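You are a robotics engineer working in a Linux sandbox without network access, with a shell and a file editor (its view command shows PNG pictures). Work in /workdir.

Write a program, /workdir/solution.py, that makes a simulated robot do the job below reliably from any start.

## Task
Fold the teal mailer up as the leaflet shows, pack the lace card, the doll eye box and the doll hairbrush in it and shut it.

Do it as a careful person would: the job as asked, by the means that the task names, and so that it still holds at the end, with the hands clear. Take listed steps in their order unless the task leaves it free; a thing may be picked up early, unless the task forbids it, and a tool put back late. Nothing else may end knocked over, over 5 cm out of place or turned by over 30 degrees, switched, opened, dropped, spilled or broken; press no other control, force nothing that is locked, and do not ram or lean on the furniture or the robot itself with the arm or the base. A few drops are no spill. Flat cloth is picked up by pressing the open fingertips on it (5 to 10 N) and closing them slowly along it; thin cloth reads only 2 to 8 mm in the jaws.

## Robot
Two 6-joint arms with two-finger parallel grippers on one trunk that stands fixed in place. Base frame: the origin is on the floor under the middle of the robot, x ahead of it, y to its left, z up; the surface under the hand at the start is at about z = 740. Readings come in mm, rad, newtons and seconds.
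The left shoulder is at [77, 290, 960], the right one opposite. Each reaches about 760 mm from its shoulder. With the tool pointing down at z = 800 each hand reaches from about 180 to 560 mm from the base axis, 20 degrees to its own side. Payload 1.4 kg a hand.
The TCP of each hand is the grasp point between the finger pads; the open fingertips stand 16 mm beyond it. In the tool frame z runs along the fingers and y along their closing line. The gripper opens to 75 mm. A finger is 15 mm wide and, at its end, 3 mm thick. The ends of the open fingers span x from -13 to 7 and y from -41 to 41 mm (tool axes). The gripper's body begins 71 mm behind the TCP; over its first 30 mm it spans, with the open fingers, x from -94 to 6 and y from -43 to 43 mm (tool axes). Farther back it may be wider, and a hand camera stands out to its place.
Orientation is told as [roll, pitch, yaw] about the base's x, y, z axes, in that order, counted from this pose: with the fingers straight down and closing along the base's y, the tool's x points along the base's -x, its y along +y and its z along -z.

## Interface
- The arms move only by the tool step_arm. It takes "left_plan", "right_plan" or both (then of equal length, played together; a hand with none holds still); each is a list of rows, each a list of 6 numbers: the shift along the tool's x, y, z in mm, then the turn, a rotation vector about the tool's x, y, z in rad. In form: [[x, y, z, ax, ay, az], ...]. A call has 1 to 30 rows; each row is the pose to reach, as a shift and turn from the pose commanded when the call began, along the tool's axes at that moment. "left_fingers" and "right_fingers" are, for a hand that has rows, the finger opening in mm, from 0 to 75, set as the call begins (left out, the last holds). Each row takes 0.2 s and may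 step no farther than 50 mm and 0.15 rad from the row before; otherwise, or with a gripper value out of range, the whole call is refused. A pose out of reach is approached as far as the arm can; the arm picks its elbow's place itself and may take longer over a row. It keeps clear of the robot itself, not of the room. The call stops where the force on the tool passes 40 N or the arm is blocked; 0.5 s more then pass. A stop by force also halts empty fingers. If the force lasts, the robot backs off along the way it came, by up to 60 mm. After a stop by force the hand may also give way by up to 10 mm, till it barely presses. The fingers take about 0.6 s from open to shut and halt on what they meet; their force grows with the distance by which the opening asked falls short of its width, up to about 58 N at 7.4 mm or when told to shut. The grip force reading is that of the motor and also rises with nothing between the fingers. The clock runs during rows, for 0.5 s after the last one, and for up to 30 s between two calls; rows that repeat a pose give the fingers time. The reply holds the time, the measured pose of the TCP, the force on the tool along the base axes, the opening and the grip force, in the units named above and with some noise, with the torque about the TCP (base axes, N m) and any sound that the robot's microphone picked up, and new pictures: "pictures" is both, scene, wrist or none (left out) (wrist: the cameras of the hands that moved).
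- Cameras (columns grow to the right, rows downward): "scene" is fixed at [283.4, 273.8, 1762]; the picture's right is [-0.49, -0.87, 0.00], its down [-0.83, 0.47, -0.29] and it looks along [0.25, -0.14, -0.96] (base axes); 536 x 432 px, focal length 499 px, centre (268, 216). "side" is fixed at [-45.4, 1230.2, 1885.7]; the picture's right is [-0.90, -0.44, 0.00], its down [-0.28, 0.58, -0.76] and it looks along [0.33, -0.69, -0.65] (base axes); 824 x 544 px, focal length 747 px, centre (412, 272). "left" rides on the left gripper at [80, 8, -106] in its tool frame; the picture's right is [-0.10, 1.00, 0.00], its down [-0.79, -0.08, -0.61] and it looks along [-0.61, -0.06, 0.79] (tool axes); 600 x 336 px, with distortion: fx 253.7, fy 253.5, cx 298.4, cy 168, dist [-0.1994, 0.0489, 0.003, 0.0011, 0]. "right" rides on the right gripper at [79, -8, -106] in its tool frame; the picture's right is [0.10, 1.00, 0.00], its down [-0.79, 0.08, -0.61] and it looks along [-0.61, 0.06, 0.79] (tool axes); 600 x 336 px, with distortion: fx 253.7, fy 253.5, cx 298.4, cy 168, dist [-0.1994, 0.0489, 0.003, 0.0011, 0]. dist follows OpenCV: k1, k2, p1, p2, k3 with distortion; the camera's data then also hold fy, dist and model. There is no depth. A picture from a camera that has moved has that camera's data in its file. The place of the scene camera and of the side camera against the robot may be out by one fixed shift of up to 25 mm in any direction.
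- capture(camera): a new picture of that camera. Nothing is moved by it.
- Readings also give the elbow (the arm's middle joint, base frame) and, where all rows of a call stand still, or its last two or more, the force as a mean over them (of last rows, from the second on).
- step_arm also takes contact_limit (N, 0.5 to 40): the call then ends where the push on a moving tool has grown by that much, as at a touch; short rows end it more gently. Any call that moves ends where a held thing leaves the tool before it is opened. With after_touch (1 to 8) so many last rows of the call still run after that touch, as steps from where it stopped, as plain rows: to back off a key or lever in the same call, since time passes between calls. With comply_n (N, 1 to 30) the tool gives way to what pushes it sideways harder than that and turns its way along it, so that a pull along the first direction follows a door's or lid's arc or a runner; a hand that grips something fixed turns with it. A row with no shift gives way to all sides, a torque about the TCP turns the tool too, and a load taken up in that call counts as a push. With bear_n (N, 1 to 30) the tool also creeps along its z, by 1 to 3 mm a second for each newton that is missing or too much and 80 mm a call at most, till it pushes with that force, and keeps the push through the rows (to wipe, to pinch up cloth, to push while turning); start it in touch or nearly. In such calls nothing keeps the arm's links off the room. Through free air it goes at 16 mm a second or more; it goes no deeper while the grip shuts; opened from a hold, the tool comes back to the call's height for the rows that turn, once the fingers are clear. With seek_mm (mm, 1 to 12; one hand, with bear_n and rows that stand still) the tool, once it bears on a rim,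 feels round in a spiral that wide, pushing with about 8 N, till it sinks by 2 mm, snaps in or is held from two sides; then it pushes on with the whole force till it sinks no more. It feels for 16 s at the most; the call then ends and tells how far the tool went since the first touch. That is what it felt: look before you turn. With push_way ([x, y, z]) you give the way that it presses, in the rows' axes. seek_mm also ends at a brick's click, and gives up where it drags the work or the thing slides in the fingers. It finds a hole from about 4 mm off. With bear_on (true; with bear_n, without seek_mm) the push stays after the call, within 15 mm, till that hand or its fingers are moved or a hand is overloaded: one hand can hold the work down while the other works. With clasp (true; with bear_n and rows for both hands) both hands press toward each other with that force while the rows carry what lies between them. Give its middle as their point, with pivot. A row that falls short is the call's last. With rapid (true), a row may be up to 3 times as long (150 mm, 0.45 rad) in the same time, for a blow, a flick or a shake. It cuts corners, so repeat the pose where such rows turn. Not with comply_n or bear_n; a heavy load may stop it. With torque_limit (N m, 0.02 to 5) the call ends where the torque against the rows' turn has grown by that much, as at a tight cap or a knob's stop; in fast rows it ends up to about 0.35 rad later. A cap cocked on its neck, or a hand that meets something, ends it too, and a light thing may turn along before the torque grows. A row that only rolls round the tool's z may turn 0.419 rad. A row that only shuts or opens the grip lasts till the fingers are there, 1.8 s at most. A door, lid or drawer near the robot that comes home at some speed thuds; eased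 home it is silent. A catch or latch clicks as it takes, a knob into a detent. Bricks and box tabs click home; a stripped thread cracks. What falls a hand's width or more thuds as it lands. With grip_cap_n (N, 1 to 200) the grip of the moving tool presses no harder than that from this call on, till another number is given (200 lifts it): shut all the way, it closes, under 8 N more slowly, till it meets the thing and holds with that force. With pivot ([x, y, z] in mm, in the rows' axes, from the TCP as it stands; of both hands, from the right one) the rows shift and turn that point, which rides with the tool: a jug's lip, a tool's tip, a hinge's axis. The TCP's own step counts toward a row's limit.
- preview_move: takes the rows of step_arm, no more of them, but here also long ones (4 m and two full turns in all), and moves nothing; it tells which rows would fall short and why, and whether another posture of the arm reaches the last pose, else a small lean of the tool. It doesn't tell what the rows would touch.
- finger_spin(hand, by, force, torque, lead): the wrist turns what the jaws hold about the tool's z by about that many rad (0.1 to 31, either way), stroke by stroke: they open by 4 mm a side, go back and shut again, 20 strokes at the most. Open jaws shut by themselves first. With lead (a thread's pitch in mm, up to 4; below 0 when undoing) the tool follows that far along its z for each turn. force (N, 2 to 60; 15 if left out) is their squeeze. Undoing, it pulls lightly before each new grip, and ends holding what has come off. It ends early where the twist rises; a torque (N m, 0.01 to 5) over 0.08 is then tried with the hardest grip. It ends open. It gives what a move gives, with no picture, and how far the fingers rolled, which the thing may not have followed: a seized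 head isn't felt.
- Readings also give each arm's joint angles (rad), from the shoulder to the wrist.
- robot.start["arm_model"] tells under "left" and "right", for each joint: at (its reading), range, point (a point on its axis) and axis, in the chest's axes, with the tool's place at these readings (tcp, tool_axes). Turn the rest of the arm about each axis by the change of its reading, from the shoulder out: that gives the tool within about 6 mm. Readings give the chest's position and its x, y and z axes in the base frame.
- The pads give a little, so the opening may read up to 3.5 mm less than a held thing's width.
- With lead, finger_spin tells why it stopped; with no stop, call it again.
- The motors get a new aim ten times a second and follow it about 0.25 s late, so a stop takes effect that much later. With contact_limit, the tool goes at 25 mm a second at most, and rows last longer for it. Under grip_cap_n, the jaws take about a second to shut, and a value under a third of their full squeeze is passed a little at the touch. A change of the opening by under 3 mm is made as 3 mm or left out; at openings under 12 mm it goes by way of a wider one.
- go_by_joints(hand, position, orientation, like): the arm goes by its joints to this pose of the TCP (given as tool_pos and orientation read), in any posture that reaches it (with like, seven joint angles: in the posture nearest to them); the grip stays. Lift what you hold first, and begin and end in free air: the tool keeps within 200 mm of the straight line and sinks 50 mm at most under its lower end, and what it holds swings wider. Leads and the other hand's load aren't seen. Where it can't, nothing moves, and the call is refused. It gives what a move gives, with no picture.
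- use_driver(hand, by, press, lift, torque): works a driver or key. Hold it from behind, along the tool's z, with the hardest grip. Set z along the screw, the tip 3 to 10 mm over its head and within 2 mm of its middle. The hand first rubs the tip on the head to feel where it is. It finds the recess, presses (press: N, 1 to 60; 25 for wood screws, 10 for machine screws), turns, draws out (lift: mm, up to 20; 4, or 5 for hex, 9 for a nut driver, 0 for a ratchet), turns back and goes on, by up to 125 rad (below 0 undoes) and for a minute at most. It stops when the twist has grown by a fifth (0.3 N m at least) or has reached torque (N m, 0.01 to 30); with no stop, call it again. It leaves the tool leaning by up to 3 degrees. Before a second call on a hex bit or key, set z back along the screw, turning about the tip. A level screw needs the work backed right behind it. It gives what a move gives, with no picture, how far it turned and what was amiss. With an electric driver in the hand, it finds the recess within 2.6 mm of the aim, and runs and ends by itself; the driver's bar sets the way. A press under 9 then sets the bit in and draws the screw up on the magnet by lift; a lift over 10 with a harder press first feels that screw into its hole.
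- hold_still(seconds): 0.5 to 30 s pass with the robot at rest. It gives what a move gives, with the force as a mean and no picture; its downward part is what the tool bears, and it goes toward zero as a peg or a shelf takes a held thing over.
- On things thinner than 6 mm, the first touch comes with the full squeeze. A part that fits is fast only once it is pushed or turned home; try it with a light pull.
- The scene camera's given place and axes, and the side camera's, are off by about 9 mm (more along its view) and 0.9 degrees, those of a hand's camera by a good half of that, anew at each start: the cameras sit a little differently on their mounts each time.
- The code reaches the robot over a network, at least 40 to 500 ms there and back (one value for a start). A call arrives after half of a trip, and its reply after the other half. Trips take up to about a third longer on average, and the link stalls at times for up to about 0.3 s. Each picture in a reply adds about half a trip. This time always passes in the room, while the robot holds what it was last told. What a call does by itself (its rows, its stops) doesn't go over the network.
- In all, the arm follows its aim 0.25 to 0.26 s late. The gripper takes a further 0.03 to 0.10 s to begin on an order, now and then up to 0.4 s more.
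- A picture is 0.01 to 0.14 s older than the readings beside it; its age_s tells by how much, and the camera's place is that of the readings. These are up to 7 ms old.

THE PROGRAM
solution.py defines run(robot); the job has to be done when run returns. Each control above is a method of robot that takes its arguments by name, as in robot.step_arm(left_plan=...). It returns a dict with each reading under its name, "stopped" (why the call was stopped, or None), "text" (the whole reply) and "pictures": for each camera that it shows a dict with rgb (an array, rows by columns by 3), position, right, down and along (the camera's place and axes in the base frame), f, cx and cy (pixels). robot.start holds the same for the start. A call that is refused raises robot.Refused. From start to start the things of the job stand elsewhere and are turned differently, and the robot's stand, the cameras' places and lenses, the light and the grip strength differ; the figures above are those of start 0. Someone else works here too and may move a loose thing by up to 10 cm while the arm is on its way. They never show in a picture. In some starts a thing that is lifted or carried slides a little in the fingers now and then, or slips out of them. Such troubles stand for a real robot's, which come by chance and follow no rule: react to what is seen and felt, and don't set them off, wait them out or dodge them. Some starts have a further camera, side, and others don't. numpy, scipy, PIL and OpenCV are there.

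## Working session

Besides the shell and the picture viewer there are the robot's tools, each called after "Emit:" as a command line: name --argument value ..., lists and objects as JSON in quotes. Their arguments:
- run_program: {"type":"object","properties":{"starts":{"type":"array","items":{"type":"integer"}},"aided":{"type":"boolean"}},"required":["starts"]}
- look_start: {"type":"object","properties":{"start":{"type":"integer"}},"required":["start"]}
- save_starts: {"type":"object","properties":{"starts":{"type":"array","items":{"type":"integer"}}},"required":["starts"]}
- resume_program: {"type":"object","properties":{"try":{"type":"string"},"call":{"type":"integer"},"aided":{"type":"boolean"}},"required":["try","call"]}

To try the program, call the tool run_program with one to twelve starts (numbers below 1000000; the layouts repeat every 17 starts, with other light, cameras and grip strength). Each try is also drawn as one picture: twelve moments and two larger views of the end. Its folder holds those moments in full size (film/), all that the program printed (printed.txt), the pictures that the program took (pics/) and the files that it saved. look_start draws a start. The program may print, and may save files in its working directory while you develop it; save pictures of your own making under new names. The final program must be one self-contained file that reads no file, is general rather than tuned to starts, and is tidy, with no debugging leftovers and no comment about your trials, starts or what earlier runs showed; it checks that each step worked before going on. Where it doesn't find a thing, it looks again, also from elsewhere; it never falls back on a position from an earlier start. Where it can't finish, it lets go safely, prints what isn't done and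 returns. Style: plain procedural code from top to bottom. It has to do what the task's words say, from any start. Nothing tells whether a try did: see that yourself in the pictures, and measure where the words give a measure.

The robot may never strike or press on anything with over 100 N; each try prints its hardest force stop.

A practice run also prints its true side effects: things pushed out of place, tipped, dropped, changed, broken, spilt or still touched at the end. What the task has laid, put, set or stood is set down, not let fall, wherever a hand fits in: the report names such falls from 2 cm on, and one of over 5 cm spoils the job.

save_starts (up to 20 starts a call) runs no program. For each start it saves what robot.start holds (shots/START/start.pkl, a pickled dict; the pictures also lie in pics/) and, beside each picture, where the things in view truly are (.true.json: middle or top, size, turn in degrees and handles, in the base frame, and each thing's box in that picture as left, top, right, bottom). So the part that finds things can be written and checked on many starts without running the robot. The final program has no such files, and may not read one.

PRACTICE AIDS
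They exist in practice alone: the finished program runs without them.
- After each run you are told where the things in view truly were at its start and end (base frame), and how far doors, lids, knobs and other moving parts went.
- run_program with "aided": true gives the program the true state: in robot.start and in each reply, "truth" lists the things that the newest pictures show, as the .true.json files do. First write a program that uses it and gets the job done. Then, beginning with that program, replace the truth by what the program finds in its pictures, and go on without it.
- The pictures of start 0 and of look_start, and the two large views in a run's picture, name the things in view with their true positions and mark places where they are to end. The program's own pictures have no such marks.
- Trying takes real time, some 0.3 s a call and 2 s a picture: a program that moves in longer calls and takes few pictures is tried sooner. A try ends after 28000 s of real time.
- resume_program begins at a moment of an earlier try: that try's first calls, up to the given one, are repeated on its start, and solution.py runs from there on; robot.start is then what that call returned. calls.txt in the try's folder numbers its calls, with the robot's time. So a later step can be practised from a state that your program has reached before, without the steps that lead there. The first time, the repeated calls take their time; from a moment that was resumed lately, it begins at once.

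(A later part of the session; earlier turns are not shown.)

```bash
cd /workdir && cat src/j_things.py src/k_lid.py
```

```text
# ---------------------------------------------------------------- moving the things

# Where each thing can be gripped: how far along it, the fingers' turn against it (degrees), its width there, and the cost.
GRIPS = {"lace card": [(0, 0, 44, 0)], "doll eye box": [(0, 0, 40, 0), (0, 90, 52, 2)], "doll hairbrush": [(-12, 0, 13, 0), (-28, 0, 13, 2)]}
PACKING_PLACE = vec(385, 72, 0)
SLOTS = {"lace card": (5, 44), "doll eye box": (0, -45), "doll hairbrush": (4, -1)}


def make_grasps(name):
    """Ways to grip a thing, the best first, with the hand's pose in the thing's frame. Those of cost 0 fit in the mailer."""
    grasps = []
    for (along, twist, width, cost), flip, skew, pitch, roll in product(
            GRIPS[name], (0, 180), (0, 15, -15, 30, -30, 42, -42, 54, -54), (29, 22, 36, 40, 44, 10, 0, -12), (0, 9, -9, 17, -17)):
        span = width / np.cos(np.radians(skew)) + 22 * np.tan(np.radians(abs(skew)))
        if span > 67 or span * np.sin(np.radians(abs(roll))) > 11 or (abs(skew) > 15 and along == -12):
            continue
        ahead = turn([0, 0, np.radians(twist + flip + skew)])[:, 0]
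        R, opening = turn(np.radians(roll) * ahead) @ attitude(leaning(ahead, pitch), -ahead), min(span + 26, 75)
        grasps.append(SimpleNamespace(
            hold=resting(R, vec(along, 0, 1.5) + pitch / 9 * ahead, opening), opening=opening, width=width, span=span, pitch=pitch,
            turn=twist + flip + skew, cost=cost + abs(skew) / 10 + abs(roll) / 5 + max(abs(pitch - 29) - 7, 0) / 7))
    return sorted(grasps, key=lambda grasp: (grasp.cost, abs(grasp.pitch - 29)))


def above(pose, height=45):
    """A pose over another; far out, it is drawn a little toward the arm's base."""
    inward = (S.arms["right"].points[0] - pose[:3, 3]) * (1, 1, 0)
    return raised(pose, height * (UP + np.interp(np.linalg.norm(inward), (380, 480), (0, 0.25)) * unit(inward)))


def is_free(pose, opening, room, elbow=38):
    """Whether the right hand has room in a pose and over it, with its elbow bent by so many degrees or more."""
    q = posture("right", pose)
    if q is None or room(q, opening) < 4:
        return False
    high, miss = motor_angles("right", above(pose), q)
    return miss < 1 and room(high, 75 * (opening > 0)) > 4 and min(q[ELBOW], high[ELBOW]) > np.radians(elbow)


def choose_grasp(name, place):
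    """The best grasp of a thing for which there is room, or None."""
    room, grasps = surroundings("right", name), make_grasps(name)
    for elbow, grasp in product((32, 24), grasps):
        if is_free(on_table(*place) @ grasp.hold, grasp.opening, room, elbow):
            return grasp
    return None


def spare_room(middles, goal):
    """How far balls on the table are from the mailer, on its way to a goal, and from where its right flap is taken up."""
    stops = [SimpleNamespace(place=place, angles=S.mailer.angles) for place in np.linspace(S.mailer.place, goal, 5)]
    gaps = [panel_gaps(vec(list(panel_poses(stop).values())), middles - 6 * UP, THING_BALL).min(0) for stop in stops]
    if S.mailer.angles["right outer"] < 45:
        gaps.append(box_gaps((vec(-68, -300, 0), vec(62, -240, 20), 0), apply(inverse(on_table(*goal)), middles), THING_BALL))
    return np.min(gaps, 0)


def clearances(name, places, goal):
    """How far a thing would be from all else at these places."""
    others = np.vstack([thing_balls(n, place) for n, place in S.things.items() if n != name] + [1e4 * UP])
    middles = np.vstack([thing_balls(name, place) for place in places])
    gaps = [cdist(middles, others).min(1) - 30, middles[:, 0] - S.station[0] + 228, spare_room(middles, goal) - 5]
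    return np.min(gaps + [box_gaps(box, middles, THING_BALL) for box in S.obstacles], 0).reshape(len(places), -1).min(1)


def choose_spot(name, grasp, goal):
    """A place on the table where a thing is out of the way and easy to grip again."""
    base, ranked, room = S.arms["right"].points[0], [], surroundings("right", name)
    for x in np.arange(S.station[0] - 195, 641, 12):
        rows = vec(list(product([x], np.arange(S.station[1] - 200, -20, 12), np.radians([0, 17, -17, 35, -35, 60, -60, 90, -90]))))
        places = np.c_[rows[:, :2], np.arctan2(rows[:, 1] - base[1], x - base[0]) + rows[:, 2] - np.radians(grasp.turn)]
        gaps, reach = clearances(name, places, goal), np.hypot(x - base[0], rows[:, 1] - base[1])
        merits = np.minimum(gaps, 18) + np.minimum(gaps, 70) / 10 - abs(reach - 430) / 30 - 4 * abs(rows[:, 2]) - 9 * (rows[:, 1] < S.station[1])
        ranked += [(merit, place) for merit, place, gap in zip(merits, places, gaps) if gap > 7]
    ranked, distinct = [place for _, place in sorted(ranked, key=lambda row: -row[0])], np.zeros((0, 3))
    for place in ranked:
        if not (abs(distinct - place) < (20, 20, 0.35)).all(1).any():
            distinct = np.vstack([distinct, place])
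    for places, laters in ((distinct, [later for later in make_grasps(name) if later.cost == 0]), (ranked, [grasp])):
        for place in places:
            if is_free(on_table(*place) @ grasp.hold, grasp.span + 14, room):
                if any(is_free(on_table(*place) @ later.hold, later.opening + 6, room) for later in laters):
                    return place
    raise Trouble(f"there is no room to put the {name} aside")


def rake(name):
    """Draws a thing that cannot be gripped where it lies toward the open table, under the shut fingers."""
    place, base, room = S.things[name], S.arms["right"].points[0], surroundings("right", name)
    outward, ranked = unit((place - base) * (1, 1, 0)), []
    for angle, length in product(np.radians(np.arange(0, 360, 20)), (45, 75)):
        shift = length * turn([0, 0, angle])[:, 0]
        gaps = clearances(name, place + np.outer(np.linspace(0, 1, 6), shift), S.mailer.place)
        if gaps.min() > min(gaps[0], 0) - 6:
            ranked.append((min(gaps[-1], 45) - abs(np.hypot(*(place + shift - base)[:2]) - 430) / 3, shift))
    for _, shift in sorted(ranked, key=lambda row: -row[0])[:6]:
        for lean, skew, roll in product((30, 45, 58, 15), np.radians((0, -20, 20, -40, 40, -60)), np.radians((0, -45, 45, -90))):
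            ahead = turn([0, 0, skew]) @ outward
            R, top = attitude(leaning(ahead, lean), -ahead) @ turn([0, 0, roll]), vec(*place[:2], TABLE + 14)
            if all(is_free(resting(R, point), 0, room, 24) for point in (top, top + shift)):
                press_down("right", R, top, force=4)
                follow("right", [resting(R, top + shift)], step=6, push=1.5 * unit(shift) - 4 * UP, rest=3)
                return lift_off("right")
    raise Trouble(f"there is no way to get at the {name}")


def approach(name):
    """Brings the open right hand over a thing, looking until that stays where it is. Gives the grasp."""
    for _ in range(6):
        if name not in S.things:
            find_things([name])
        planned = S.things[name]
        grasp = choose_grasp(name, planned)
        if grasp is None:
            rake(name)
            del S.things[name]
            continue
        travel("right", above(on_table(*planned) @ grasp.hold), 75)
        view = take_view("right")
        fit, place = locate_thing(view, name, planned, 25)
        if fit < SURE:
            fit, place = locate_thing(view, name, planned, 120)
        if fit < SURE:
            del S.things[name]
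            continue
        if name != "doll hairbrush":
            place[2] = planned[2] + wrap(place[2] - planned[2], np.pi)
        S.things[name] = place
        near = np.hypot(*(place - planned)[:2]) < 14 and abs(wrap(place[2] - planned[2])) < 0.25
        if near and is_free(on_table(*place) @ grasp.hold, grasp.opening, surroundings("right", name), 22):
            return grasp
    raise Trouble(f"the {name} was not found again from close by")


def pick_up(name, grasp):
    pose, arm = on_table(*S.things[name]) @ grasp.hold, S.arms["right"]
    follow("right", [above(pose, 22)], step=10, fingers=grasp.opening)
    settle("right", 1.5)
    follow("right", [above(pose, 10), pose], step=5, push=[0 * UP, -1.5 * UP])
    if fingertip("right")[2] > apply(pose, TIP)[2] + 6:
        raise Trouble(f"the fingers came down on the {name}")
    follow("right", [pose], fingers=0, push=-1.5 * UP, rest=8, grip_cap_n=14)
    if not grasp.width - 7 < S.reply["right_grip_width"] < grasp.span + 7:
        raise Trouble(f"the fingers did not close on the {name}")
    S.taken = (name, S.things[name], pose)
    arm.load = apply(inverse(pose), thing_balls(name, S.things.pop(name)))
    follow("right", [pose, above(pose, 12), above(pose)], step=9)


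def put_down(pose, top):
    """Lowers what the right hand holds from a pose on top to one below, lets go of it and rises again."""
    width, rise = S.reply["right_grip_width"], unit(top[:3, 3] - pose[:3, 3])
    follow("right", [raised(pose, 14 * rise)], step=12)
    settle("right", 1.5)
    follow("right", [pose], step=4, push=-UP)
    S.arms["right"].load = np.zeros((0, 3))
    follow("right", [pose], fingers=width + 13, rest=3, grip_cap_n=200)
    follow("right", [raised(pose, 22 * rise), top], step=10)


def put_on_table(name, place, pose):
    travel("right", above(pose))
    put_down(pose, above(pose))
    S.things[name] = place


def put_aside(name, grasp, goal):
    place = choose_spot(name, grasp, goal)
    pick_up(name, grasp)
    put_on_table(name, place, on_table(*place) @ grasp.hold)


def put_in(name, grasp):
    """Sets a thing in its slot, with the hand leaning clear of the lid and of the nearer side wall."""
    travel("left", PARKED["left"])
    pick_up(name, grasp)
    u, v = SLOTS[name]
    tilt = np.radians([v / 11, grasp.pitch - 29, 0])
    slot = frame(turn(tilt), (u, v, CARD + abs(tilt[:2]) @ SIZES[name][::-1] / 2))
    pose = on_table(*S.mailer.place) @ slot @ on_table(0, 0, -np.radians(grasp.turn), 0) @ grasp.hold
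    travel("right", raised(pose, 98 * UP))
    make_sure("right")
    put_down(pose, raised(pose, 98 * UP))


def clear_way(goal):
    """Puts aside the things that lie where the blank is to be slid and worked on, as far as that can be done."""
    def in_way():
        return [name for name, place in S.things.items() if spare_room(thing_balls(name, place), goal).min() < 9 and tried.count(name) < 3]

    tried = []
    while in_way():
        name = min(in_way(), key=lambda n: (tried.count(n), S.things[n][0]))
        try:
            grasp = approach(name)
            if name in in_way():
                put_aside(name, grasp, goal)
        except Trouble as trouble:
            back_off(trouble)
        tried.append(name)
        find_things(LOOKS, look())


def is_packed(name, views):
    """Whether the pictures show something other than teal card in a thing's slot."""
    points = vec([spot(*(SLOTS[name] + vec(u, v)), CARD + 10) for u in range(-20, 21, 10) for v in (-6, 0, 6)])
    covered = [False]
    for view in views:
        pixels = project(view.picture, view.camera, points)
        clear = (ray_hits(panel_poses(S.mailer), view.camera[:3, 3], points).min(1) > 1) & (sample(view.free, pixels) > 0.9)
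        covered += list(sample(view.tint, pixels)[clear] < 0.22)
    return np.mean(covered) > 0.45


def pack(name):
    for _ in range(8):
        try:
            slide_box(PACKING_PLACE)
            grasp = approach(name)
            if grasp.cost == 0:
                put_in(name, grasp)
            else:
                put_aside(name, grasp, S.mailer.place)
        except Trouble as trouble:
            back_off(trouble)
        views = look()
        if name not in S.things and is_packed(name, views):
            S.aside = np.zeros(3)
            return S.packed.append(name)
        find_things([name], views)
    raise Trouble(f"the {name} is not packed")


# ---------------------------------------------------------------- the lid

LID_PLACE = vec(395, 85, np.radians(-6))


def wall_grip(hand, clear=False):
    """The pose of a hand astride its own side wall, or clear above it; once the wing is folded it keeps to the front."""
    pitch, u, low, high = (44, -26, 58, 165) if S.mailer.angles[f"{hand} wing"] > 45 else (32, -4, 42, 102)
    return tip_at(slanted(pitch, 0, 180), spot(u, 94.5 * SIDES[hand], high if clear else low))


def grip_side(hand):
    travel(hand, wall_grip(hand, clear=True), 40)
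    make_sure(hand)
    follow(hand, [wall_grip(hand)], step=10)
    settle(hand)
    follow(hand, [wall_grip(hand)], fingers=0, rest=6, grip_cap_n=40)
    if not 5 < S.reply[hand + "_grip_width"] < 13:
        raise Trouble(f"the {hand} fingers did not close on the side wall")


def hold_side(hand, goal):
    """Takes hold of the hand's own side wall, slides the mailer to a place by it and presses it down."""
    grip_side(hand)
    poses = []
    for S.mailer.place in np.linspace(S.mailer.place, goal + S.aside, 6)[1:]:
        poses.append(wall_grip(hand))
    follow(hand, poses, step=8)
    settle(hand)
    follow(hand, [wall_grip(hand)], push=-5 * UP)


def leave_side(hand):
    follow(hand, [wall_grip(hand)])
    follow(hand, [wall_grip(hand)], fingers=40, rest=2, grip_cap_n=200)
    follow(hand, [wall_grip(hand, clear=True)], step=10)


def slide_box(goal):
    if np.hypot(*(S.mailer.place - goal - S.aside)[:2]) > 12 or abs(S.mailer.place[2] - goal[2]) > 0.08:
        hand = "right" if S.mailer.place[1] < 130 and S.mailer.angles["right outer"] > 80 else "left"
        hold_side(hand, goal)
        leave_side(hand)
        look()


def hold_for_lid(hand):
    """Holds the mailer by a side wall where both hands reach its lid, and checks that with the free hand's camera."""
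    hold_side(hand, LID_PLACE)
    look(hands=[other(hand)])


def tuck_grip(angle, opening=CARD, back=0.0):
    """The pose of the right hand with its outer pad on the tuck, or so far back from there; it turns along up to 75 degrees."""
    pointing = vec(-0.707, 0.707, 0)
    R = panel_at("tuck", min(angle, 75))[:3, :3] @ attitude(pointing, vec(-1, 0, 0))
    inward = panel_at("tuck", min(angle, 75))[:3, 2]
    return tip_at(R, apply(panel_at("tuck", angle), (294, -42, 0)) + inward * opening / 2 - back * R[:, 2], vec(3.5, 0, 16))


def bend_tuck():
    """Takes the tuck by its right corner and turns it forward; then one pad alone pushes it farther."""
    hold_for_lid("left")
    start = S.mailer.angles["tuck"]
    travel("right", tuck_grip(start, back=70), 36)
    follow("right", [tuck_grip(start)], step=10)
    settle("right")
    follow("right", [tuck_grip(start)], fingers=0, rest=5)
    for angle in np.linspace(start, 75, 10)[1:]:
        guide("right", [tuck_grip(angle)], np.eye(3), way(1.2, 0), (2, 1, 1))
    for angle in np.linspace(75, 120, 8)[1:]:
        opening = 0.8 * (angle - 68)
        guide("right", [tuck_grip(angle, opening)], np.eye(3), way(1.2, 0, -3.8), (1.5, 1, 2), fingers=opening)
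    follow("right", [tuck_grip(angle, opening) for angle in (105, 92, 80)] + [raised(tuck_grip(72, opening), 8 * UP)], step=8)
    follow("right", [raised(tuck_grip(72, opening, 70), 10 * UP)], step=12)
    S.mailer.angles["tuck"] = 62
    stand_by("right")
    leave_side("left")


def wing_pose(side, angle):
    """The pose and opening of a hand with its front fingertip on a wing's back and the other behind the lid."""
    s = SIDES[side]
    point = apply(panel_at(f"{side} wing", angle), (192, 135 * s, -1.7))
    pointing = leaning(bearing(-s * np.interp(angle, (45, 130), (76, 90))), 55 if side == "left" else 82)
    R = attitude(pointing, np.cross(way(-1, 0), pointing))
    backward = R[:, 1] * np.sign(R[:, 1] @ way(1, 0))
    opening = np.clip((spot(62, 0, 0) - point) @ way(1, 0) + np.interp(angle, (0, 60, 90, 130, 165), (110, 50, 25, 8, 0)), 0, 75)
    return tip_at(R, point + backward * (opening / 2 + 1.7)), opening


def fold_wing(side):
    hold_for_lid(other(side))
    name, start = f"{side} wing", S.mailer.angles[f"{side} wing"]
    travel(side, raised(wing_pose(side, start - 25)[0], way(5, 40 * SIDES[side], 10)), 75)
    follow(side, [wing_pose(side, start - 20)[0], wing_pose(side, start - 6)[0]], step=8)
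    for angle in np.r_[np.arange(start, 121, 10), 128, 136, 143, 150, 156, 161, 165]:
        pose, opening = wing_pose(side, angle)
        push = np.interp(angle, (0, 100, 140), (1.3, 2, 0))
        guide(side, [pose], panel_at(name, angle)[:3, :3], (0, 0, push), (1, 1, 2), fingers=opening)
    for angle in (150, 130, 110, 90, 70):
        pose, opening = wing_pose(side, angle)
        follow(side, [pose], step=10, fingers=opening, rest=0)
    follow(side, [raised(pose, way(0, 45 * SIDES[side], 10))], step=12)
    S.mailer.angles[name] = 88
    stand_by(side)
    leave_side(other(side))


def corner_pose(lid, tuck, gap=0.0, lever=36):
    """The right hand's pose and opening with one fingertip on the lid's back and the other on the tuck, or so far off it."""
    poses, back = panel_poses(refolded({"lid": lid, "tuck": tuck})), vec(219, -40, 0)
    across = apply(inverse(poses["lid"]) @ poses["tuck"], (253 + lever, -40, 0)) - back
    tilt, opening = turn([0, np.arctan2(across[0], across[2]), 0]), min(np.linalg.norm(across) + gap, 75)
    R = tilt @ attitude(vec(-np.interp(lid, (0, 60), (0.27, 0.53)), 1, 0), vec(0, -1, 0))
    return poses["lid"] @ tip_at(R, back + tilt @ vec(5.5, 0, opening / 2)), opening


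def lead_corner(lid, tuck, down, forward, gap=0.0, lever=36):
    """One step of the right hand, pushing down along the lid and forward on it with so many N."""
    pose, opening = corner_pose(lid, tuck, gap, lever)
    guide("right", [pose], panel_at("lid", lid)[:3, :3], (-down, 0, forward), (1.5, 1.5, 3), fingers=opening)


def tuck_in():
    """Pinches the tuck against the lid and swings both down till the tuck is behind the front wall.

    The finger behind the lid leans on it first, and the hand turns about that, so that the lid cannot give way to the other finger.
    Meanwhile the left hand bears on a side wall's top.
    """
    if S.mailer.angles["lid"] < 8:
        slide_box(LID_PLACE)
    lid, tuck = S.mailer.angles["lid"], S.mailer.angles["tuck"]
    press_down("left", aimed(-90, 30, 180), spot(-15, 93.5, WALL + 4))
    first, opening = corner_pose(lid - 9, tuck, 14)
    travel("right", raised(first, way(0, -25, 30)), opening)
    follow("right", [first, corner_pose(lid - 2, tuck, 14)[0]], step=8)
    leaning_lid, pinched_lid = min(lid + 9, 51), min(lid + 22, 51)
    lead_corner((lid + leaning_lid) / 2, tuck, 0, 0.8, 14)
    lead_corner(leaning_lid, tuck, 0, 1.6, 7)
    for lid, tuck, down in np.linspace((leaning_lid, tuck, 1), (pinched_lid, 114, 3), 9):
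        lead_corner(lid, tuck, down, 1.8)
    for lid in np.linspace(pinched_lid, 67, 7)[1:]:
        lead_corner(lid, 114, 3, 2.2)
    for lid, tuck, lever, down in ((70, 106, 32, 2), (73, 90, 27, 0.5), (77, 68, 22, 0), (81, 38, 18, 0)):
        lead_corner(lid, tuck, down, 3, lever=lever)
    last = corner_pose(62, 38, lever=18)[0]
    follow("right", [last, raised(last, way(0, -25, 30))], step=8)
    S.mailer.angles.update(lid=74, tuck=100)
    lift_off("left")


def press_lid():
    def pose_at(lid, height=0):
        return resting(slanted(8, -24, 90), apply(panel_at("lid", lid), (236, 10, 0)) + height * UP)

    start = S.mailer.angles["lid"]
    travel("left", pose_at(start, 30), 0)
    make_sure("left")
    follow("left", [pose_at(start, 6)], step=8)
    guide("left", [pose_at(lid) for lid in np.linspace(start, 90, 5)], np.eye(3), -2 * UP, (1, 1, 3))
    bear("left", -7 * UP)
    S.mailer.angles.update(lid=90, tuck=88)
    lift_off("left", 50)


def press_top(side):
    """Presses the top of a side flat, which the grips on it have left a little slanted."""
    stand_by(other(side))
    press_down(side, slanted(0, -12 * SIDES[side], 90 * SIDES[side]), spot(0, 96 * SIDES[side], WALL + 3), force=8)
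    bear(side, *np.outer((14, 20, 26, 10), -UP))
    lift_off(side)


def shut_lid():
    """Tucks the lid in unless it is so already, and presses it home once the pictures show that."""
    def tucked():
        return S.mailer.angles["lid"] > 60 and S.mailer.angles["tuck"] > 85

    if not tucked():
        tuck_in()
        look(["lid"])
    if tucked():
        press_lid()
        for side in HANDS:
            press_top(side)
```

```bash
cd /workdir && cat src/f_hand.py src/e_start.py src/d_vision2.py; cat dev/harness.py
```

```text
# ---------------------------------------------------------------- keeping clear

def make_hand_balls():
    """Balls that fill the hand (tool frame): middle, radius and the sign with which each follows the opening."""
    balls = []
    for z, back, thick in ((14, -7.5, 3.3), (6, -10, 4), (-4, -17, 5), (-15, -27, 7), (-28, -39, 11), (-44, -55, 19), (-62, -90, 20)):
        for x in np.linspace(back + thick / 2, 8 - thick / 2, 2 + int((8 - back) / max(thick, 9))):
            balls += [(x, s * thick / 2, z, thick / 2, s) for s in (-1, 1)]
    balls += [(x, y, -86, 16, 0) for x in np.linspace(-80, -8, 4) for y in np.linspace(-31, 31, 4)]
    balls += [(-44, 0, z, 32, 0) for z in (-115, -140, -166)] + [(-82, 0, -112, 16, 0)]
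    balls += [(x, 0, z, 8, 0) for x, z in ((0, -120), (20, -119), (40, -118), (60, -117))] + [(88, 0, -113, 22, 0)]
    return vec(balls)


HAND_BALLS = make_hand_balls()
THING_BALL = 10.0
PLATFORM = (vec(-300, -430, 815), vec(150, 430, 892), 0)


def make_panel_sides():
    """For each panel, the lines (normal, distance) around it."""
    sides = np.zeros((len(PANELS), 8, 3))
    for number, panel in enumerate(PANELS.values()):
        hull = cv2.convexHull(panel.outline.astype(np.float32))[:, 0].astype(float)
        normals = unit(np.roll(hull, -1, 0) - hull)[:, ::-1] * (1, -1)
        sides[number] = np.c_[normals, (normals * hull).sum(1)][np.arange(8) % len(hull)]
    return sides


PANEL_SIDES = make_panel_sides()


def arm_balls(hand, q, opening):
    """The middles and radii of balls that fill a hand and its arm at these motor angles."""
    arm = S.arms[hand]
    M, axes, points = forward(arm, link_angles(arm.errors, q, 0, weight_torques(arm, q)))
    middles = apply(M, np.vstack([HAND_BALLS[:, :3] + np.outer(HAND_BALLS[:, 4], (0, opening / 2, 0)), arm.load]))
    along = unit(points[3] - points[2])
    over = np.cross(along, axes[2])
    bend = points[2] + 60 * (0.97 * over + 0.24 * along) * np.sign(np.dot(over, points[2] - points[1]) + 1e-9)
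    links = [(points[4] + 25 * axes[4], 38), (points[3], 38), ((points[3] + points[4]) / 2, 36), (points[2], 50)]
    links += [(bend + t * (points[3] - bend), 36) for t in np.linspace(0, 0.8, 5)]
    links += [(points[1] + t * (points[2] - points[1]), 45) for t in (0.3, 0.55, 0.8)]
    middles = np.vstack([middles, [p for p, _ in links]])
    return apply(base_pose(arm, arm.errors, S.stand), middles), np.r_[HAND_BALLS[:, 3], [THING_BALL] * len(arm.load), [r for _, r in links]]


def panel_gaps(poses, middles, radii):
    """The gap between each panel and each ball."""
    local = np.einsum("pji,pnj->pni", poses[:, :3, :3], middles - poses[:, None, :3, 3])
    beside = (np.einsum("pki,pni->pnk", PANEL_SIDES[..., :2], local[..., :2]) - PANEL_SIDES[:, None, :, 2]).max(2)
    return np.hypot(np.maximum(beside, 0), np.maximum(abs(local[..., 2] - CARD / 2) - CARD / 2, 0)) - radii


def box_gaps(box, middles, radii):
    """The gap between each ball and a box (low corner, high corner, thickness of a rounded skin)."""
    return np.linalg.norm(middles - np.clip(middles, box[0], box[1]), axis=1) - box[2] - radii


def guarded_balls(hand, aim):
    """Balls along an arm's commanded pose, as large as the robot keeps clear of its other arm."""
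    M, _, points = forward(S.arms[hand], aim)
    middles = np.vstack([np.linspace(points[2], points[3], 7), np.linspace(points[3], points[4], 3)[1:],
                         np.linspace(points[5], apply(M, [-44, 0, -70]), 3)])
    return middles, np.r_[[66] * 7, [48] * 5]


def balls_gap(a, b):
    return (cdist(a[0], b[0]) - a[1][:, None] - b[1]).min()


def other(hand):
    return HANDS[1 - HANDS.index(hand)]


def thing_balls(name, place):
    """The middles of balls that fill a thing where it lies."""
    half = vec(SIZES[name]) / 2 - THING_BALL + 1
    return apply(on_table(*place), [(u, v, 8) for u in np.linspace(-half[0], half[0], 5) for v in (-half[1], half[1])])


def things_gap(middles, radii, but=None):
    gaps = [(cdist(thing_balls(name, place), middles) - radii).min() for name, place in S.things.items() if name != but]
    return min(gaps, default=np.inf) - THING_BALL


def surroundings(hand, target=None):
    """A function that tells how much room a hand and its arm have at given motor angles and opening.

    With a thing as their target, the fingers may touch that and the table.
    """
    poses, mate = vec(list(panel_poses(S.mailer).values())), S.arms[other(hand)]
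    mate_balls, mate_guard = arm_balls(other(hand), mate.q, mate.opening), guarded_balls(other(hand), mate.aim)
    first = (HAND_BALLS[:, 2] > -35).sum() if target else 0

    def room(q, opening):
        middles, radii = arm_balls(hand, q, opening)
        gaps = [(middles[:, 2] - TABLE - radii)[first:].min(), panel_gaps(poses, middles, radii).min(), things_gap(middles, radii, target),
                balls_gap((middles, radii), mate_balls) - 10, balls_gap(guarded_balls(hand, q), mate_guard) + 10,
                box_gaps(PLATFORM, middles[:-3], radii[:-3]).min() - 21]
        return min(gaps + [box_gaps(box, middles, radii).min() for box in S.obstacles])
    return room


def joint_line(a, b):
    count = int(np.ceil(max(abs(b - a) / vec(0.07, 0.07, 0.08, 0.12, 0.12, 0.14)))) + 1
    return list(np.linspace(a, b, count + 1)[1:])


def posture(hand, pose):
    """The motor angles for a true pose, or None where it is out of reach."""
    arm = S.arms[hand]
    wrist = apply(pose, [-44, 0, -166]) - arm.points[0]
    if np.hypot(*wrist[:2]) > 610:
        return None
    heading = arm.axes[0, 2] * np.arctan2(wrist[1], wrist[0])
    for seed in (arm.q, *[vec(heading, 0.5, 1.6, 0.6, 1.57, roll) for roll in (0, 1.5, -1.5)]):
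        q, miss = motor_angles(hand, pose, seed)
        if miss < 1:
            return q
    return None


def find_way(hand, ends, opening, margin):
    """Motor angles on a way between two ends (motor angles, pose) that keeps a margin from everything, or None."""
    room, random, stops = surroundings(hand), np.random.default_rng(S.caution), [q for q, _ in ends]
    slack = [(q, room(q, opening)) for q in stops]

    def link(a, b):
        clear = all(room(q, opening) > min([margin] + [gap - 2 + margin * abs(q - e).max() for e, gap in slack]) for q in joint_line(a, b))
        return clear * (1e-3 + np.linalg.norm(b - a))

    links = vec([[0, link(*stops)], [0, 0]])
    for attempt in range(70):
        lengths, previous = dijkstra(links, directed=False, indices=0, return_predecessors=True)
        if np.isfinite(lengths[1]):
            aims, at = [], 1
            while at:
                aims, at = joint_line(stops[previous[at]], stops[at]) + aims, previous[at]
            return aims
        q, pose = ends[attempt % 2]
        stop = motor_angles(hand, raised(pose, random.normal(0, 40, 3) + (UP - pose[:3, 2]) * random.uniform(0, 120)), q)[0]
        if attempt % 5 == 4:
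            stop = stop + (motor_angles(hand, PARKED[hand], stops[0])[0] - stop) * random.uniform(0.3, 1, 6)
        stop = np.clip(stop, *(S.arms[hand].usable + (0.15, -0.15)).T)
        if room(stop, opening) > margin:
            links = np.pad(links, (0, 1))
            for i in {0, 1, *np.argsort([np.linalg.norm(s - stop) for s in stops])[:6].tolist()}:
                links[i, -1] = link(stops[i], stop)
            stops.append(stop)
    return None


def travel(hand, pose, fingers=None):
    """Takes a hand through free air to a true pose, by a detour where the direct way is too tight.

    The other hand makes way if it is idle. Fingers close only half way there, so that they catch nothing they have just left.
    """
    arm, end = S.arms[hand], posture(hand, pose)
    if end is None:
        raise out_of_reach(hand, pose)
    mate = other(hand)
    guard = guarded_balls(mate, S.arms[mate].aim)
    in_way = min(balls_gap(guarded_balls(hand, q), guard) for q in np.linspace(arm.q, end, 6)[1:]) < 35 + S.caution
    if in_way and fingertip(mate)[2] > TABLE + 200 and not len(S.arms[mate].load) and pose is not PARKED[hand]:
        travel(mate, PARKED[mate])
    for margin in sorted({22 + S.caution, 22, 15, 9}, reverse=True):
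        aims = find_way(hand, [(arm.q, true_pose(hand)), (end, pose)], max(fingers or 0, arm.opening), margin)
        if aims:
            aims += [end + np.sign(end - ([arm.q] + aims)[-2]) * (FRICTION + arm.errors[12:18])] * 2
            arm.goal, arm.push, arm.extra = pose, np.zeros(3), np.zeros(3)
            if fingers is not None and fingers < arm.opening - 10 and fingertip(hand)[2] < TABLE + 200:
                send({hand: aims[:len(aims) // 2]})
                aims = aims[len(aims) // 2:]
            return send({hand: aims}, {hand: fingers})
    raise Trouble(f"the {hand} hand finds no free way to {pose[:3, 3].round()}")


# ---------------------------------------------------------------- placing the fingertips

def attitude(pointing, camera_side):
    """The tool's axes for fingers that point one way, with the hand's camera (tool x) toward another."""
    z = unit(pointing)
    x = unit(camera_side - z * np.dot(camera_side, z))
    return vec([x, np.cross(z, x), z]).T


def leaning(way, degrees):
    """Pointing down, and by so many degrees along a level way."""
    return unit(way) * np.sin(np.radians(degrees)) - UP * np.cos(np.radians(degrees))


def tip_at(R, point, tip=TIP):
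    return frame(R, vec(point) - R @ tip)
# ---------------------------------------------------------------- getting ready

PARKED = {hand: frame(turn([0, 0, 0.5 * s]) @ turn([0, -0.25, 0]) @ DOWN, [230, 430 * s, 1020]) for hand, s in SIDES.items()}


def begin(robot):
    S.robot, S.reply, S.stand, S.clicks, S.caution, S.aside = robot, robot.start, np.zeros(6), 0, 0, np.zeros(3)
    S.arms = {hand: make_arm(robot.start, hand) for hand in HANDS}
    S.fixed_cameras, S.obstacles, S.things, S.packed, S.working = {}, [], {}, [], "right"
    S.mailer = make_mailer(400, 150, 0)
    for hand in HANDS:
        S.arms[hand].goal = read_pose(robot.start, hand)


def park(hand):
    here = true_pose(hand)
    jump(hand, frame(here[:3, :3], [*here[:2, 3], max(here[2, 3], 1000)]))
    travel(hand, PARKED[hand], 75)


def find_blank(scene):
    """Finds the flat blank roughly: in the scene camera's view, or else with the left hand's."""
    for lookout in (None, (370, 330, 90, 0), (370, 180, 90, 0)):
        for view in views_from("left", [lookout]) if lookout else [scene]:
            place, fit = search_mailer(view, np.radians(np.arange(-60, 61, 3)))
            if fit > 0.6:
                S.mailer.place = place
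                return
    raise Trouble("the blank was not found")


def viewpoints(hand, count):
    """Varied poses of a hand from which its camera sees much of the blank, in a short order."""
    arm, room, random, chosen = S.arms[hand], surroundings(hand), np.random.default_rng(len(S.sightings)), []
    middle = spot(40, 0, 0)
    middle = middle + unit(arm.points[0] - middle) * (1, 1, 0) * np.clip(np.hypot(*(arm.points[0] - middle)[:2]) - 510, 0, 130)
    for _ in range(300 * count):
        place = middle + random.uniform((-130, -200, 70), (60, 200, 190))
        heading = np.arctan2(*(place - arm.points[0])[1::-1])
        R = turn([0, 0, heading + random.uniform(-1.6, 1.6)]) @ turn([*random.uniform(-0.6, 0.6, 2), 0]) @ DOWN
        pose = frame(R, place)
        eye, sight = apply(pose, [80, 0, -106]), R @ vec(-0.4, 0, 0.9)
        if sight[2] > -0.65 or np.linalg.norm(eye + sight * (TABLE - eye[2]) / sight[2] - middle) > 110 or place[0] > 560:
            continue
        q, miss = motor_angles(hand, pose, arm.q)
        if miss < 0.5 and min((q - arm.usable[:, 0]).min(), (arm.usable[:, 1] - q).min()) > 0.15 and room(q, 75) > 35:
            chosen.append((q[5], pose))
        if len(chosen) == count:
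            break
    return [pose for _, pose in sorted(chosen, key=lambda c: c[0])]


def learn_arm(hand):
    """Looks at the flat blank from many poses and calibrates the arm by it."""
    for count in (12, 6, 6):
        for number, pose in enumerate(viewpoints(hand, count)):
            if has_room(hand, pose):
                travel(hand, pose, 75 * (number % 2))
                call("hold_still", seconds=0.5)
                known = sum(s.hand == hand for s in S.sightings)
                if add_sighting(take_view(hand), wide=known < 4) and known in (0, 1, 3):
                    calibrate()
        if calibrate()[hand] >= 10:
            return travel(hand, PARKED[hand], 75)
    raise Trouble(f"the {hand} hand's pictures of the blank do not agree")


def learn_robot():
    """Calibrates both arms and the scene camera on the flat blank, which has to lie still meanwhile."""
    S.sightings, S.stand = [], np.zeros(6)
    for hand in HANDS:
        S.arms[hand].errors = ARM_GUESS.copy()
        park(hand)
    before = take_view("scene")
    find_blank(before)
    for hand in HANDS:
        learn_arm(hand)
    cameras = [locate_camera(view, S.mailer, FIXED_SPREAD, (30, 20, 12, 6, 3, 3))[0] for view in (before, take_view("scene"))]
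    corners = apply(on_table(*S.mailer.place), np.pad(PANELS["floor"].outline, ((0, 0), (0, 1))))
    if abs(project(before.picture, cameras[0], corners) - project(before.picture, cameras[1], corners)).max() > 2:
        raise Trouble("the blank has been moved")
    S.fixed_cameras["scene"] = cameras[1]


def survey_table():
    """Finds the other work on the table, which is to be kept clear of, and the things."""
    views = [take_view("scene")] + views_from("right", LOOKOUTS[:3])
    S.station, fit = locate_station(views)
    if fit < 0.3:
        raise Trouble("the other work on the table was not made out")
    S.obstacles = [(vec(low) + (*S.station, TABLE), vec(high) + (*S.station, TABLE), skin) for low, high, skin in FURNITURE]
    find_things(LOOKS, views)


def get_ready():
    for step in (learn_robot, survey_table):
        for tries_left in (2, 1, 0):
            try:
                step()
                break
            except Trouble as trouble:
                if not tries_left:
                    raise
                back_off(trouble)


# ---------------------------------------------------------------- following the mailer

VIEW_SPREAD = {True: vec(0.6, 0.6, 0.6, 0.002, 0.002, 0.002), False: vec(1.5, 1.5, 1.5, 0.0015, 0.0015, 0.0015)}


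def fit_mailer(views, shift, folds, reaches):
    """Fits the mailer's place (off by about shift mm) and these folds (name: degrees of doubt) to its silhouette."""
    names, count = list(folds), 3 + len(folds)
    guess = np.r_[S.mailer.place, [S.mailer.angles[n] for n in names], np.zeros(6 * len(views))]
    spread = np.r_[shift, shift, shift / 150, list(folds.values()), np.ravel([VIEW_SPREAD[v.name in HANDS] for v in views])]

    def shaped(x):
        return SimpleNamespace(place=x[:3], angles={**S.mailer.angles, **dict(zip(names, x[3:count]))})

    x = guess.copy()
    for reach in reaches:
        rims = [find_rims(v, v.camera @ nudge(x[count + 6 * i:][:6]), shaped(x), reach) for i, v in enumerate(views)]
        for _ in range(3):
            steps = spread * 1e-3
            poses = [vec(list(panel_poses(shaped(x + np.eye(len(x))[k] * steps[k] * (k < count))).values())) for k in range(count + 1)]
            normal, slope = np.diag(spread ** -2.0), (x - guess) / spread ** 2
            for i, (view, edges) in enumerate(zip(views, rims)):
                own = np.arange(6) + count + 6 * i
                r, camera_part = jacobian(lambda y: rim_misses(view, view.camera @ nudge(y), poses[-1], edges), x[own], steps[own])
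                camera = view.camera @ nudge(x[own])
                Jm = np.column_stack([(rim_misses(view, camera, poses[k], edges) - r) / steps[k] for k in range(count)] + [camera_part])
                weights, used = edges.trust / (1 + (r / (reach / 7)) ** 2) / (reach / 3) ** 2, np.r_[:count, own]
                normal[np.ix_(used, used)] += Jm.T @ (Jm * weights[:, None])
                slope[used] += Jm.T @ (weights * r)
            x = x - np.linalg.solve(normal, slope)
    S.mailer = shaped(x)
    return [view.camera @ nudge(x[count + 6 * i:][:6]) for i, view in enumerate(views)]


def rim_counts(views, cameras, mailer, names, reach=1.5):
    """For each panel, how many of its rim points are seen where the model has them, and how many should be."""
    among = np.isin(RIM_PANEL, [list(PANELS).index(name) for name in names])
    rims = [find_rims(view, camera, mailer, reach, among) for view, camera in zip(views, cameras)]
    return [sum(np.bincount(getattr(r, part), minlength=len(PANELS)) for r in rims) for part in ("panel", "expected")]


def side_angles(side, outer, bend):
    """The folds of a side whose two upper creases are bent by so much in all and left to themselves."""
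    top = np.interp(bend, (20, 60, 115, 180), (0, 8, 39, 90))
    return {f"{side} outer": outer, f"{side} top": top, f"{side} inner": bend - top}


def scan_fold(views, cameras, name):
    """Sets a fold to the angle, of all that it may have, that the pictures bear out best; an outer wall or the lid with what hangs on it."""
    def support(angles):
        found, expected = rim_counts(views, cameras, refolded(angles), carried_by(name), 2.5)
        weights = [1 if panel in angles else 0.5 for panel in PANELS]
        return weights @ (found - 0.4 * expected) - 0.03 * max([abs(angles[n] - S.mailer.angles[n]) for n in angles])

    if "outer" in name:
        side = name.split()[0]
        choices = [side_angles(side, outer, bend) for outer in range(0, 76, 5) for bend in range(15, 136, 8)] + [side_angles(side, 90, 180)]
    elif name == "lid":
        choices = [{name: lid, "tuck": tuck} for lid in range(0, 64, 3) for tuck in (50, 62, 74)]
        choices += [{name: lid, "tuck": np.interp(lid, (60, 75, 90), (104, 100, 88))} for lid in range(58, 92, 3)]
    else:
        choices = [{name: angle} for angle in range(0, 126, 3 if name == "back" else 5)]
    S.mailer = refolded(max([{n: S.mailer.angles[n] for n in choices[0]}] + choices, key=support))


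def read_mailer(views, changed, shift=10):
    """Finds the mailer's place and folds in pictures, where some may have changed by much. Tells the share that fits."""
    loose = [n for name in changed for n in (carried_by(name) if "outer" in name else [name])]
    folds = {name: 10 if name in loose else 2.5 if angle > 3 else 0.4 for name, angle in S.mailer.angles.items()}
    cameras = fit_mailer(views, shift, folds, (22, 14, 8, 4))
    for name in FOLDS:
        if name in changed:
            scan_fold(views, cameras, name)
    cameras = fit_mailer(views, 3, {name: min(doubt, 4) for name, doubt in folds.items()}, (5, 3, 3))
    found, expected = rim_counts(views, cameras, S.mailer, PANELS)
    return found.sum() / max(expected.sum(), 80)


# ---- development harness (not part of the final program)
import pickle, os, time, json, copy, traceback
np.set_printoptions(precision=1, suppress=True, linewidth=200)
import builtins; QUIET=[True]; _out=open('out.txt','w')
def print(*a,**k):
    builtins.print(*a,**k,file=_out,flush=True)
    if not QUIET[0]: builtins.print(*a,**k)
LOG=[]; NCALL=[0]; TRUTH={}; VIEWS=[]; DEBUG=set(); STOP=[None]
I=lambda x:' '.join(f'{v:.0f}' for v in x)
def tname(k): return k.replace(' wall top',' top').replace(' wall','').replace('lid wing','wing').replace('tuck flap','tuck')
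short=lambda k:''.join(w[0].upper() for w in k.split()[:-1])+k.split()[-1]
_call=call
def call(name,**a):
    r=_call(name,**a); NCALL[0]+=1
    for t in r.get('truth',[]): TRUTH[tname(t['name'].replace('teal mailer ',''))]=dict(t,n=NCALL[0])
    if r.get('stopped') and 'left the tool' not in r['stopped']: print('STOPPED',NCALL[0],r['stopped'])
    for l in r['text'].split('\n'):
        if 'out of reach' in l: print('  REACH',NCALL[0],l[:6],l[55:160])
        if any(w in l.lower() for w in('sound','click','thud','heard')): print('  SOUND',NCALL[0],l)
    LOG.append(dict(n=NCALL[0],name=name,r={k:v for k,v in r.items() if k!='pictures'},true={h:true_pose(h) for h in HANDS},q={h:S.arms[h].q.copy() for h in HANDS},aim={h:S.arms[h].aim.copy() for h in HANDS},goal={h:getattr(S.arms[h],'goal',None) for h in HANDS}))
    return r
_take=take_view
def take_view(name):
    v=_take(name); v.n=NCALL[0]; v.truth={k:t for k,t in TRUTH.items() if t['n']==NCALL[0]}
    w=copy.copy(v); del w.teal,w.bright,w.tint,w.free; w.mailer=copy.deepcopy(S.mailer); w.hands={h:true_pose(h) for h in HANDS}; w.qs={h:S.arms[h].q.copy() for h in HANDS}; w.openings={h:S.reply[h+'_grip_width'] for h in HANDS}; VIEWS.append(w); return v
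def checkpoint():
    call('hold_still',seconds=0.5)
    pickle.dump({k:v for k,v in vars(S).items() if k!='robot'},open(f'ck_{NCALL[0]}.pkl','wb')); return NCALL[0]
def restore(robot):
    import glob
    for f in sorted(glob.glob('/workdir/runs/*/ck_[0-9]*.pkl'),reverse=True):
        if os.path.basename(f)!='ck_%d.pkl'%RESUME[1] or os.path.basename(os.path.dirname(f))!=RESUME[0]: continue
        vars(S).update(pickle.load(open(f,'rb'))); S.robot=robot; NCALL[0]=RESUME[1]
        for a in S.arms.values(): a.lost=getattr(a,'lost',True)
        S.caution=getattr(S,'caution',0); S.working=getattr(S,'working','right'); S.aside=getattr(S,'aside',np.zeros(3))
        if abs(robot.start['time_s']-S.reply['time_s'])>.3: print('TIME MISMATCH',robot.start['time_s'],S.reply['time_s'])
        return
    raise SystemExit('no checkpoint')
def dump(): pickle.dump(dict(log=LOG,views=VIEWS,S={k:v for k,v in vars(S).items() if k!='robot'}),open('log.pkl','wb'))
def note(label,cams=('scene',),only=None):
    n0=NCALL[0]; [take_view(c) for c in cams]
    m=TRUTH.get('teal mailer',{}); A={k:t['now'] for k,t in TRUTH.items() if 'now' in t and t['n']>n0 and k in FOLDS}
    print(f"  {label} [{NCALL[0]}] {I(m.get('centre',[]))} y{m.get('yaw',0)+90:.0f} t{m.get('tilt')}",' '.join(f"{short(k)}={a:.0f}" for k,a in sorted(A.items()) if abs(a)>1.5 and (not only or any(o in k for o in only))))
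def here(h): return apply(inverse(on_table(*S.mailer.place)),fingertip(h))
def rep(h,s,c=('side',),only=None): note(f'{s} push {I(S.arms[h].push)}|tip {I(here(h))}|lag {I(apply(S.arms[h].goal,TIP)-fingertip(h))}|w{S.reply[h+"_grip_width"]:.0f}',c,only)
SHARE=[]; _read=read_mailer
def read_mailer(*a,**k): r=_read(*a,**k); SHARE.append(r); return r
_look=look; LAST={}; LAGS={}
def look(changed=(),hands=HANDS):
    n0=NCALL[0]; SHARE.clear(); who=traceback.extract_stack(limit=2)[0].name
    try: views=_look(changed,hands)
    finally:
        m=TRUTH.get('teal mailer'); A=S.mailer.angles; p=S.mailer.place
        T={k:t['now'] for k,t in TRUTH.items() if 'now' in t and t['n']>n0 and k in FOLDS}
        off=f" off {I(p[:2]-m['centre'][:2])} {np.degrees(p[2])-90-m['yaw']:.0f}"+(f" TILT{m['tilt']}" if m.get('tilt') else '') if m and m['n']>n0 else ''
        show=[k for k in FOLDS if k in changed or abs(A[k]-T.get(k,A[k]))>5 or abs(A[k]-LAST.get(k,0))>6]; LAST.update(A)
        print(f"{who[:9]} t{S.reply['time_s']:.0f} ({I(p[:2])} {np.degrees(p[2]):.0f}){off} s"+','.join('%.0f'%(100*s) for s in SHARE),' '.join(f"{short(k)}={A[k]:.0f}"+(f"/{T[k]:.0f}" if k in T else '') for k in show),*[f'{k[:6]}~{v:.0f}' for k,v in LAGS.items()],end=' '); LAGS.clear()
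    print('ck',checkpoint() if len(hands)==2 else '-')
    if STOP[0] and STOP[0](): raise SystemExit
    return views
_sure=make_sure
def make_sure(hand):
    view=take_view(hand); f,e=rim_counts([view],[view.camera],S.mailer,PANELS,6)
    if f.sum()<.75*e.sum(): print('  sure',NCALL[0],f.sum(),e.sum())
    if f.sum()<0.45*e.sum()-10: raise Trouble("the mailer is not where it was")
_locate=locate_thing; FITS=[]
def locate_thing(view,name,middle,reach):
    f,p=_locate(view,name,middle,reach); t=TRUTH.get(name); FITS.append(f"{name[-4:]}:{view.name[0]}{100*f:.0f}"+(f"({I(p[:2]-t['centre'][:2])} {wrap(np.degrees(p[2])-t['yaw'],360 if 'brush' in name else 180):.0f})" if t else '')); return f,p
def flush(label):
    print(' ',label,*FITS); FITS.clear()
_find=find_things
def find_things(*a,**k):
    try: _find(*a,**k)
    finally: flush('find')
_pick=pick_up
def pick_up(name,grasp):
    try: _pick(name,grasp)
    finally: flush(f"pick[{NCALL[0]}] c{grasp.cost:.1f} p{grasp.pitch} t{grasp.turn} w{S.reply['right_grip_width']:.0f}")
_back=back_off
def back_off(trouble):
    print('  at',NCALL[0],[f.name for f in traceback.extract_tb(trouble.__traceback__)][1:],end=' '); _back(trouble)
_ready=get_ready
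def get_ready():
    _ready(); print('ready',len(S.sightings),'station',I(S.station),'ck',checkpoint())
_run=run; RESUME=None
def run(robot):
    t=time.time()
    try:
        if RESUME: restore(robot); main()
        else: _run(robot)
    except SystemExit: pass
    except Trouble as e: print('TROUBLE',e)
    except Exception: print(traceback.format_exc()); builtins.print('CRASH')
    finally: dump(); QUIET[0]=False; print('real',round(time.time()-t),'cpu',round(time.process_time()),'sim',S.reply['time_s'])
def main(): do_job()
_guide=guide; WATCH=dict(every=0,cams=('scene',),only=None,n=0)
def guide(hand,poses,axes,pushes,most,step=8,fingers=None,slack=24):
    c=len(poses)
    for pose,R,push in zip(poses,np.broadcast_to(axes,(c,3,3)),np.broadcast_to(pushes,(c,3))):
        try: _guide(hand,[pose],R,push,most,step,fingers,slack); WATCH['n']+=1
        finally: who=[f.name for f in traceback.extract_stack() if f.name not in('sweep','guide','lead_side')][-1]; LAGS[who]=max(LAGS.get(who,0),np.linalg.norm(apply(pose,TIP)-fingertip(hand)))
        if WATCH['every'] and (WATCH['n']-1)%WATCH['every']==0: rep(hand,hand[0],WATCH['cams'],WATCH['only'])
def end_of(side,label,cams=('scene','side')):
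    n0=NCALL[0]
    for c in cams:
        take_view(c)
        if all(TRUTH.get(f'{side} {k}',{}).get('n',0)>n0 for k in('outer','top','inner')): break
    A={k:TRUTH[k]['now'] for k in FOLDS if k in TRUTH and TRUTH[k]['n']>n0 and 'now' in TRUTH[k]}; g=lambda k:A.get(f'{side} {k}',np.nan)
    o,t,i=np.radians([g('outer'),g('top'),g('inner')]); v=73*np.cos(o)+7*np.cos(o+t)+70.2*np.cos(o+t+i); z=73*np.sin(o)+7*np.sin(o+t)+70.2*np.sin(o+t+i)
    print(f"  {label} [{NCALL[0]}] o{g('outer'):.0f} t{g('top'):.0f} i{g('inner'):.0f} end {v+7:.1f} {z-2.8:.1f} | tip {I(here(side))} w{S.reply[side+'_grip_width']:.1f} g{S.reply[side+'_grip_force']:.0f} F{I(S.reply[side+'_contact_force'])} clicks {S.clicks}")
_job=do_job
def do_job():
    _job(); n0=NCALL[0]
    for c in ('scene','left','right')+(('side',) if 'side' in S.robot.start.get('pictures',{}) or RESUME else ()):
        try: take_view(c)
        except Trouble: pass
    g=lambda k:(f"{TRUTH[k]['now']:.0f}"+('' if TRUTH[k]['n']>n0 else '?')) if k in TRUTH and 'now' in TRUTH[k] else '-'
    print('END',*[f'{short(k)}={g(k)}' for k in FOLDS])
```

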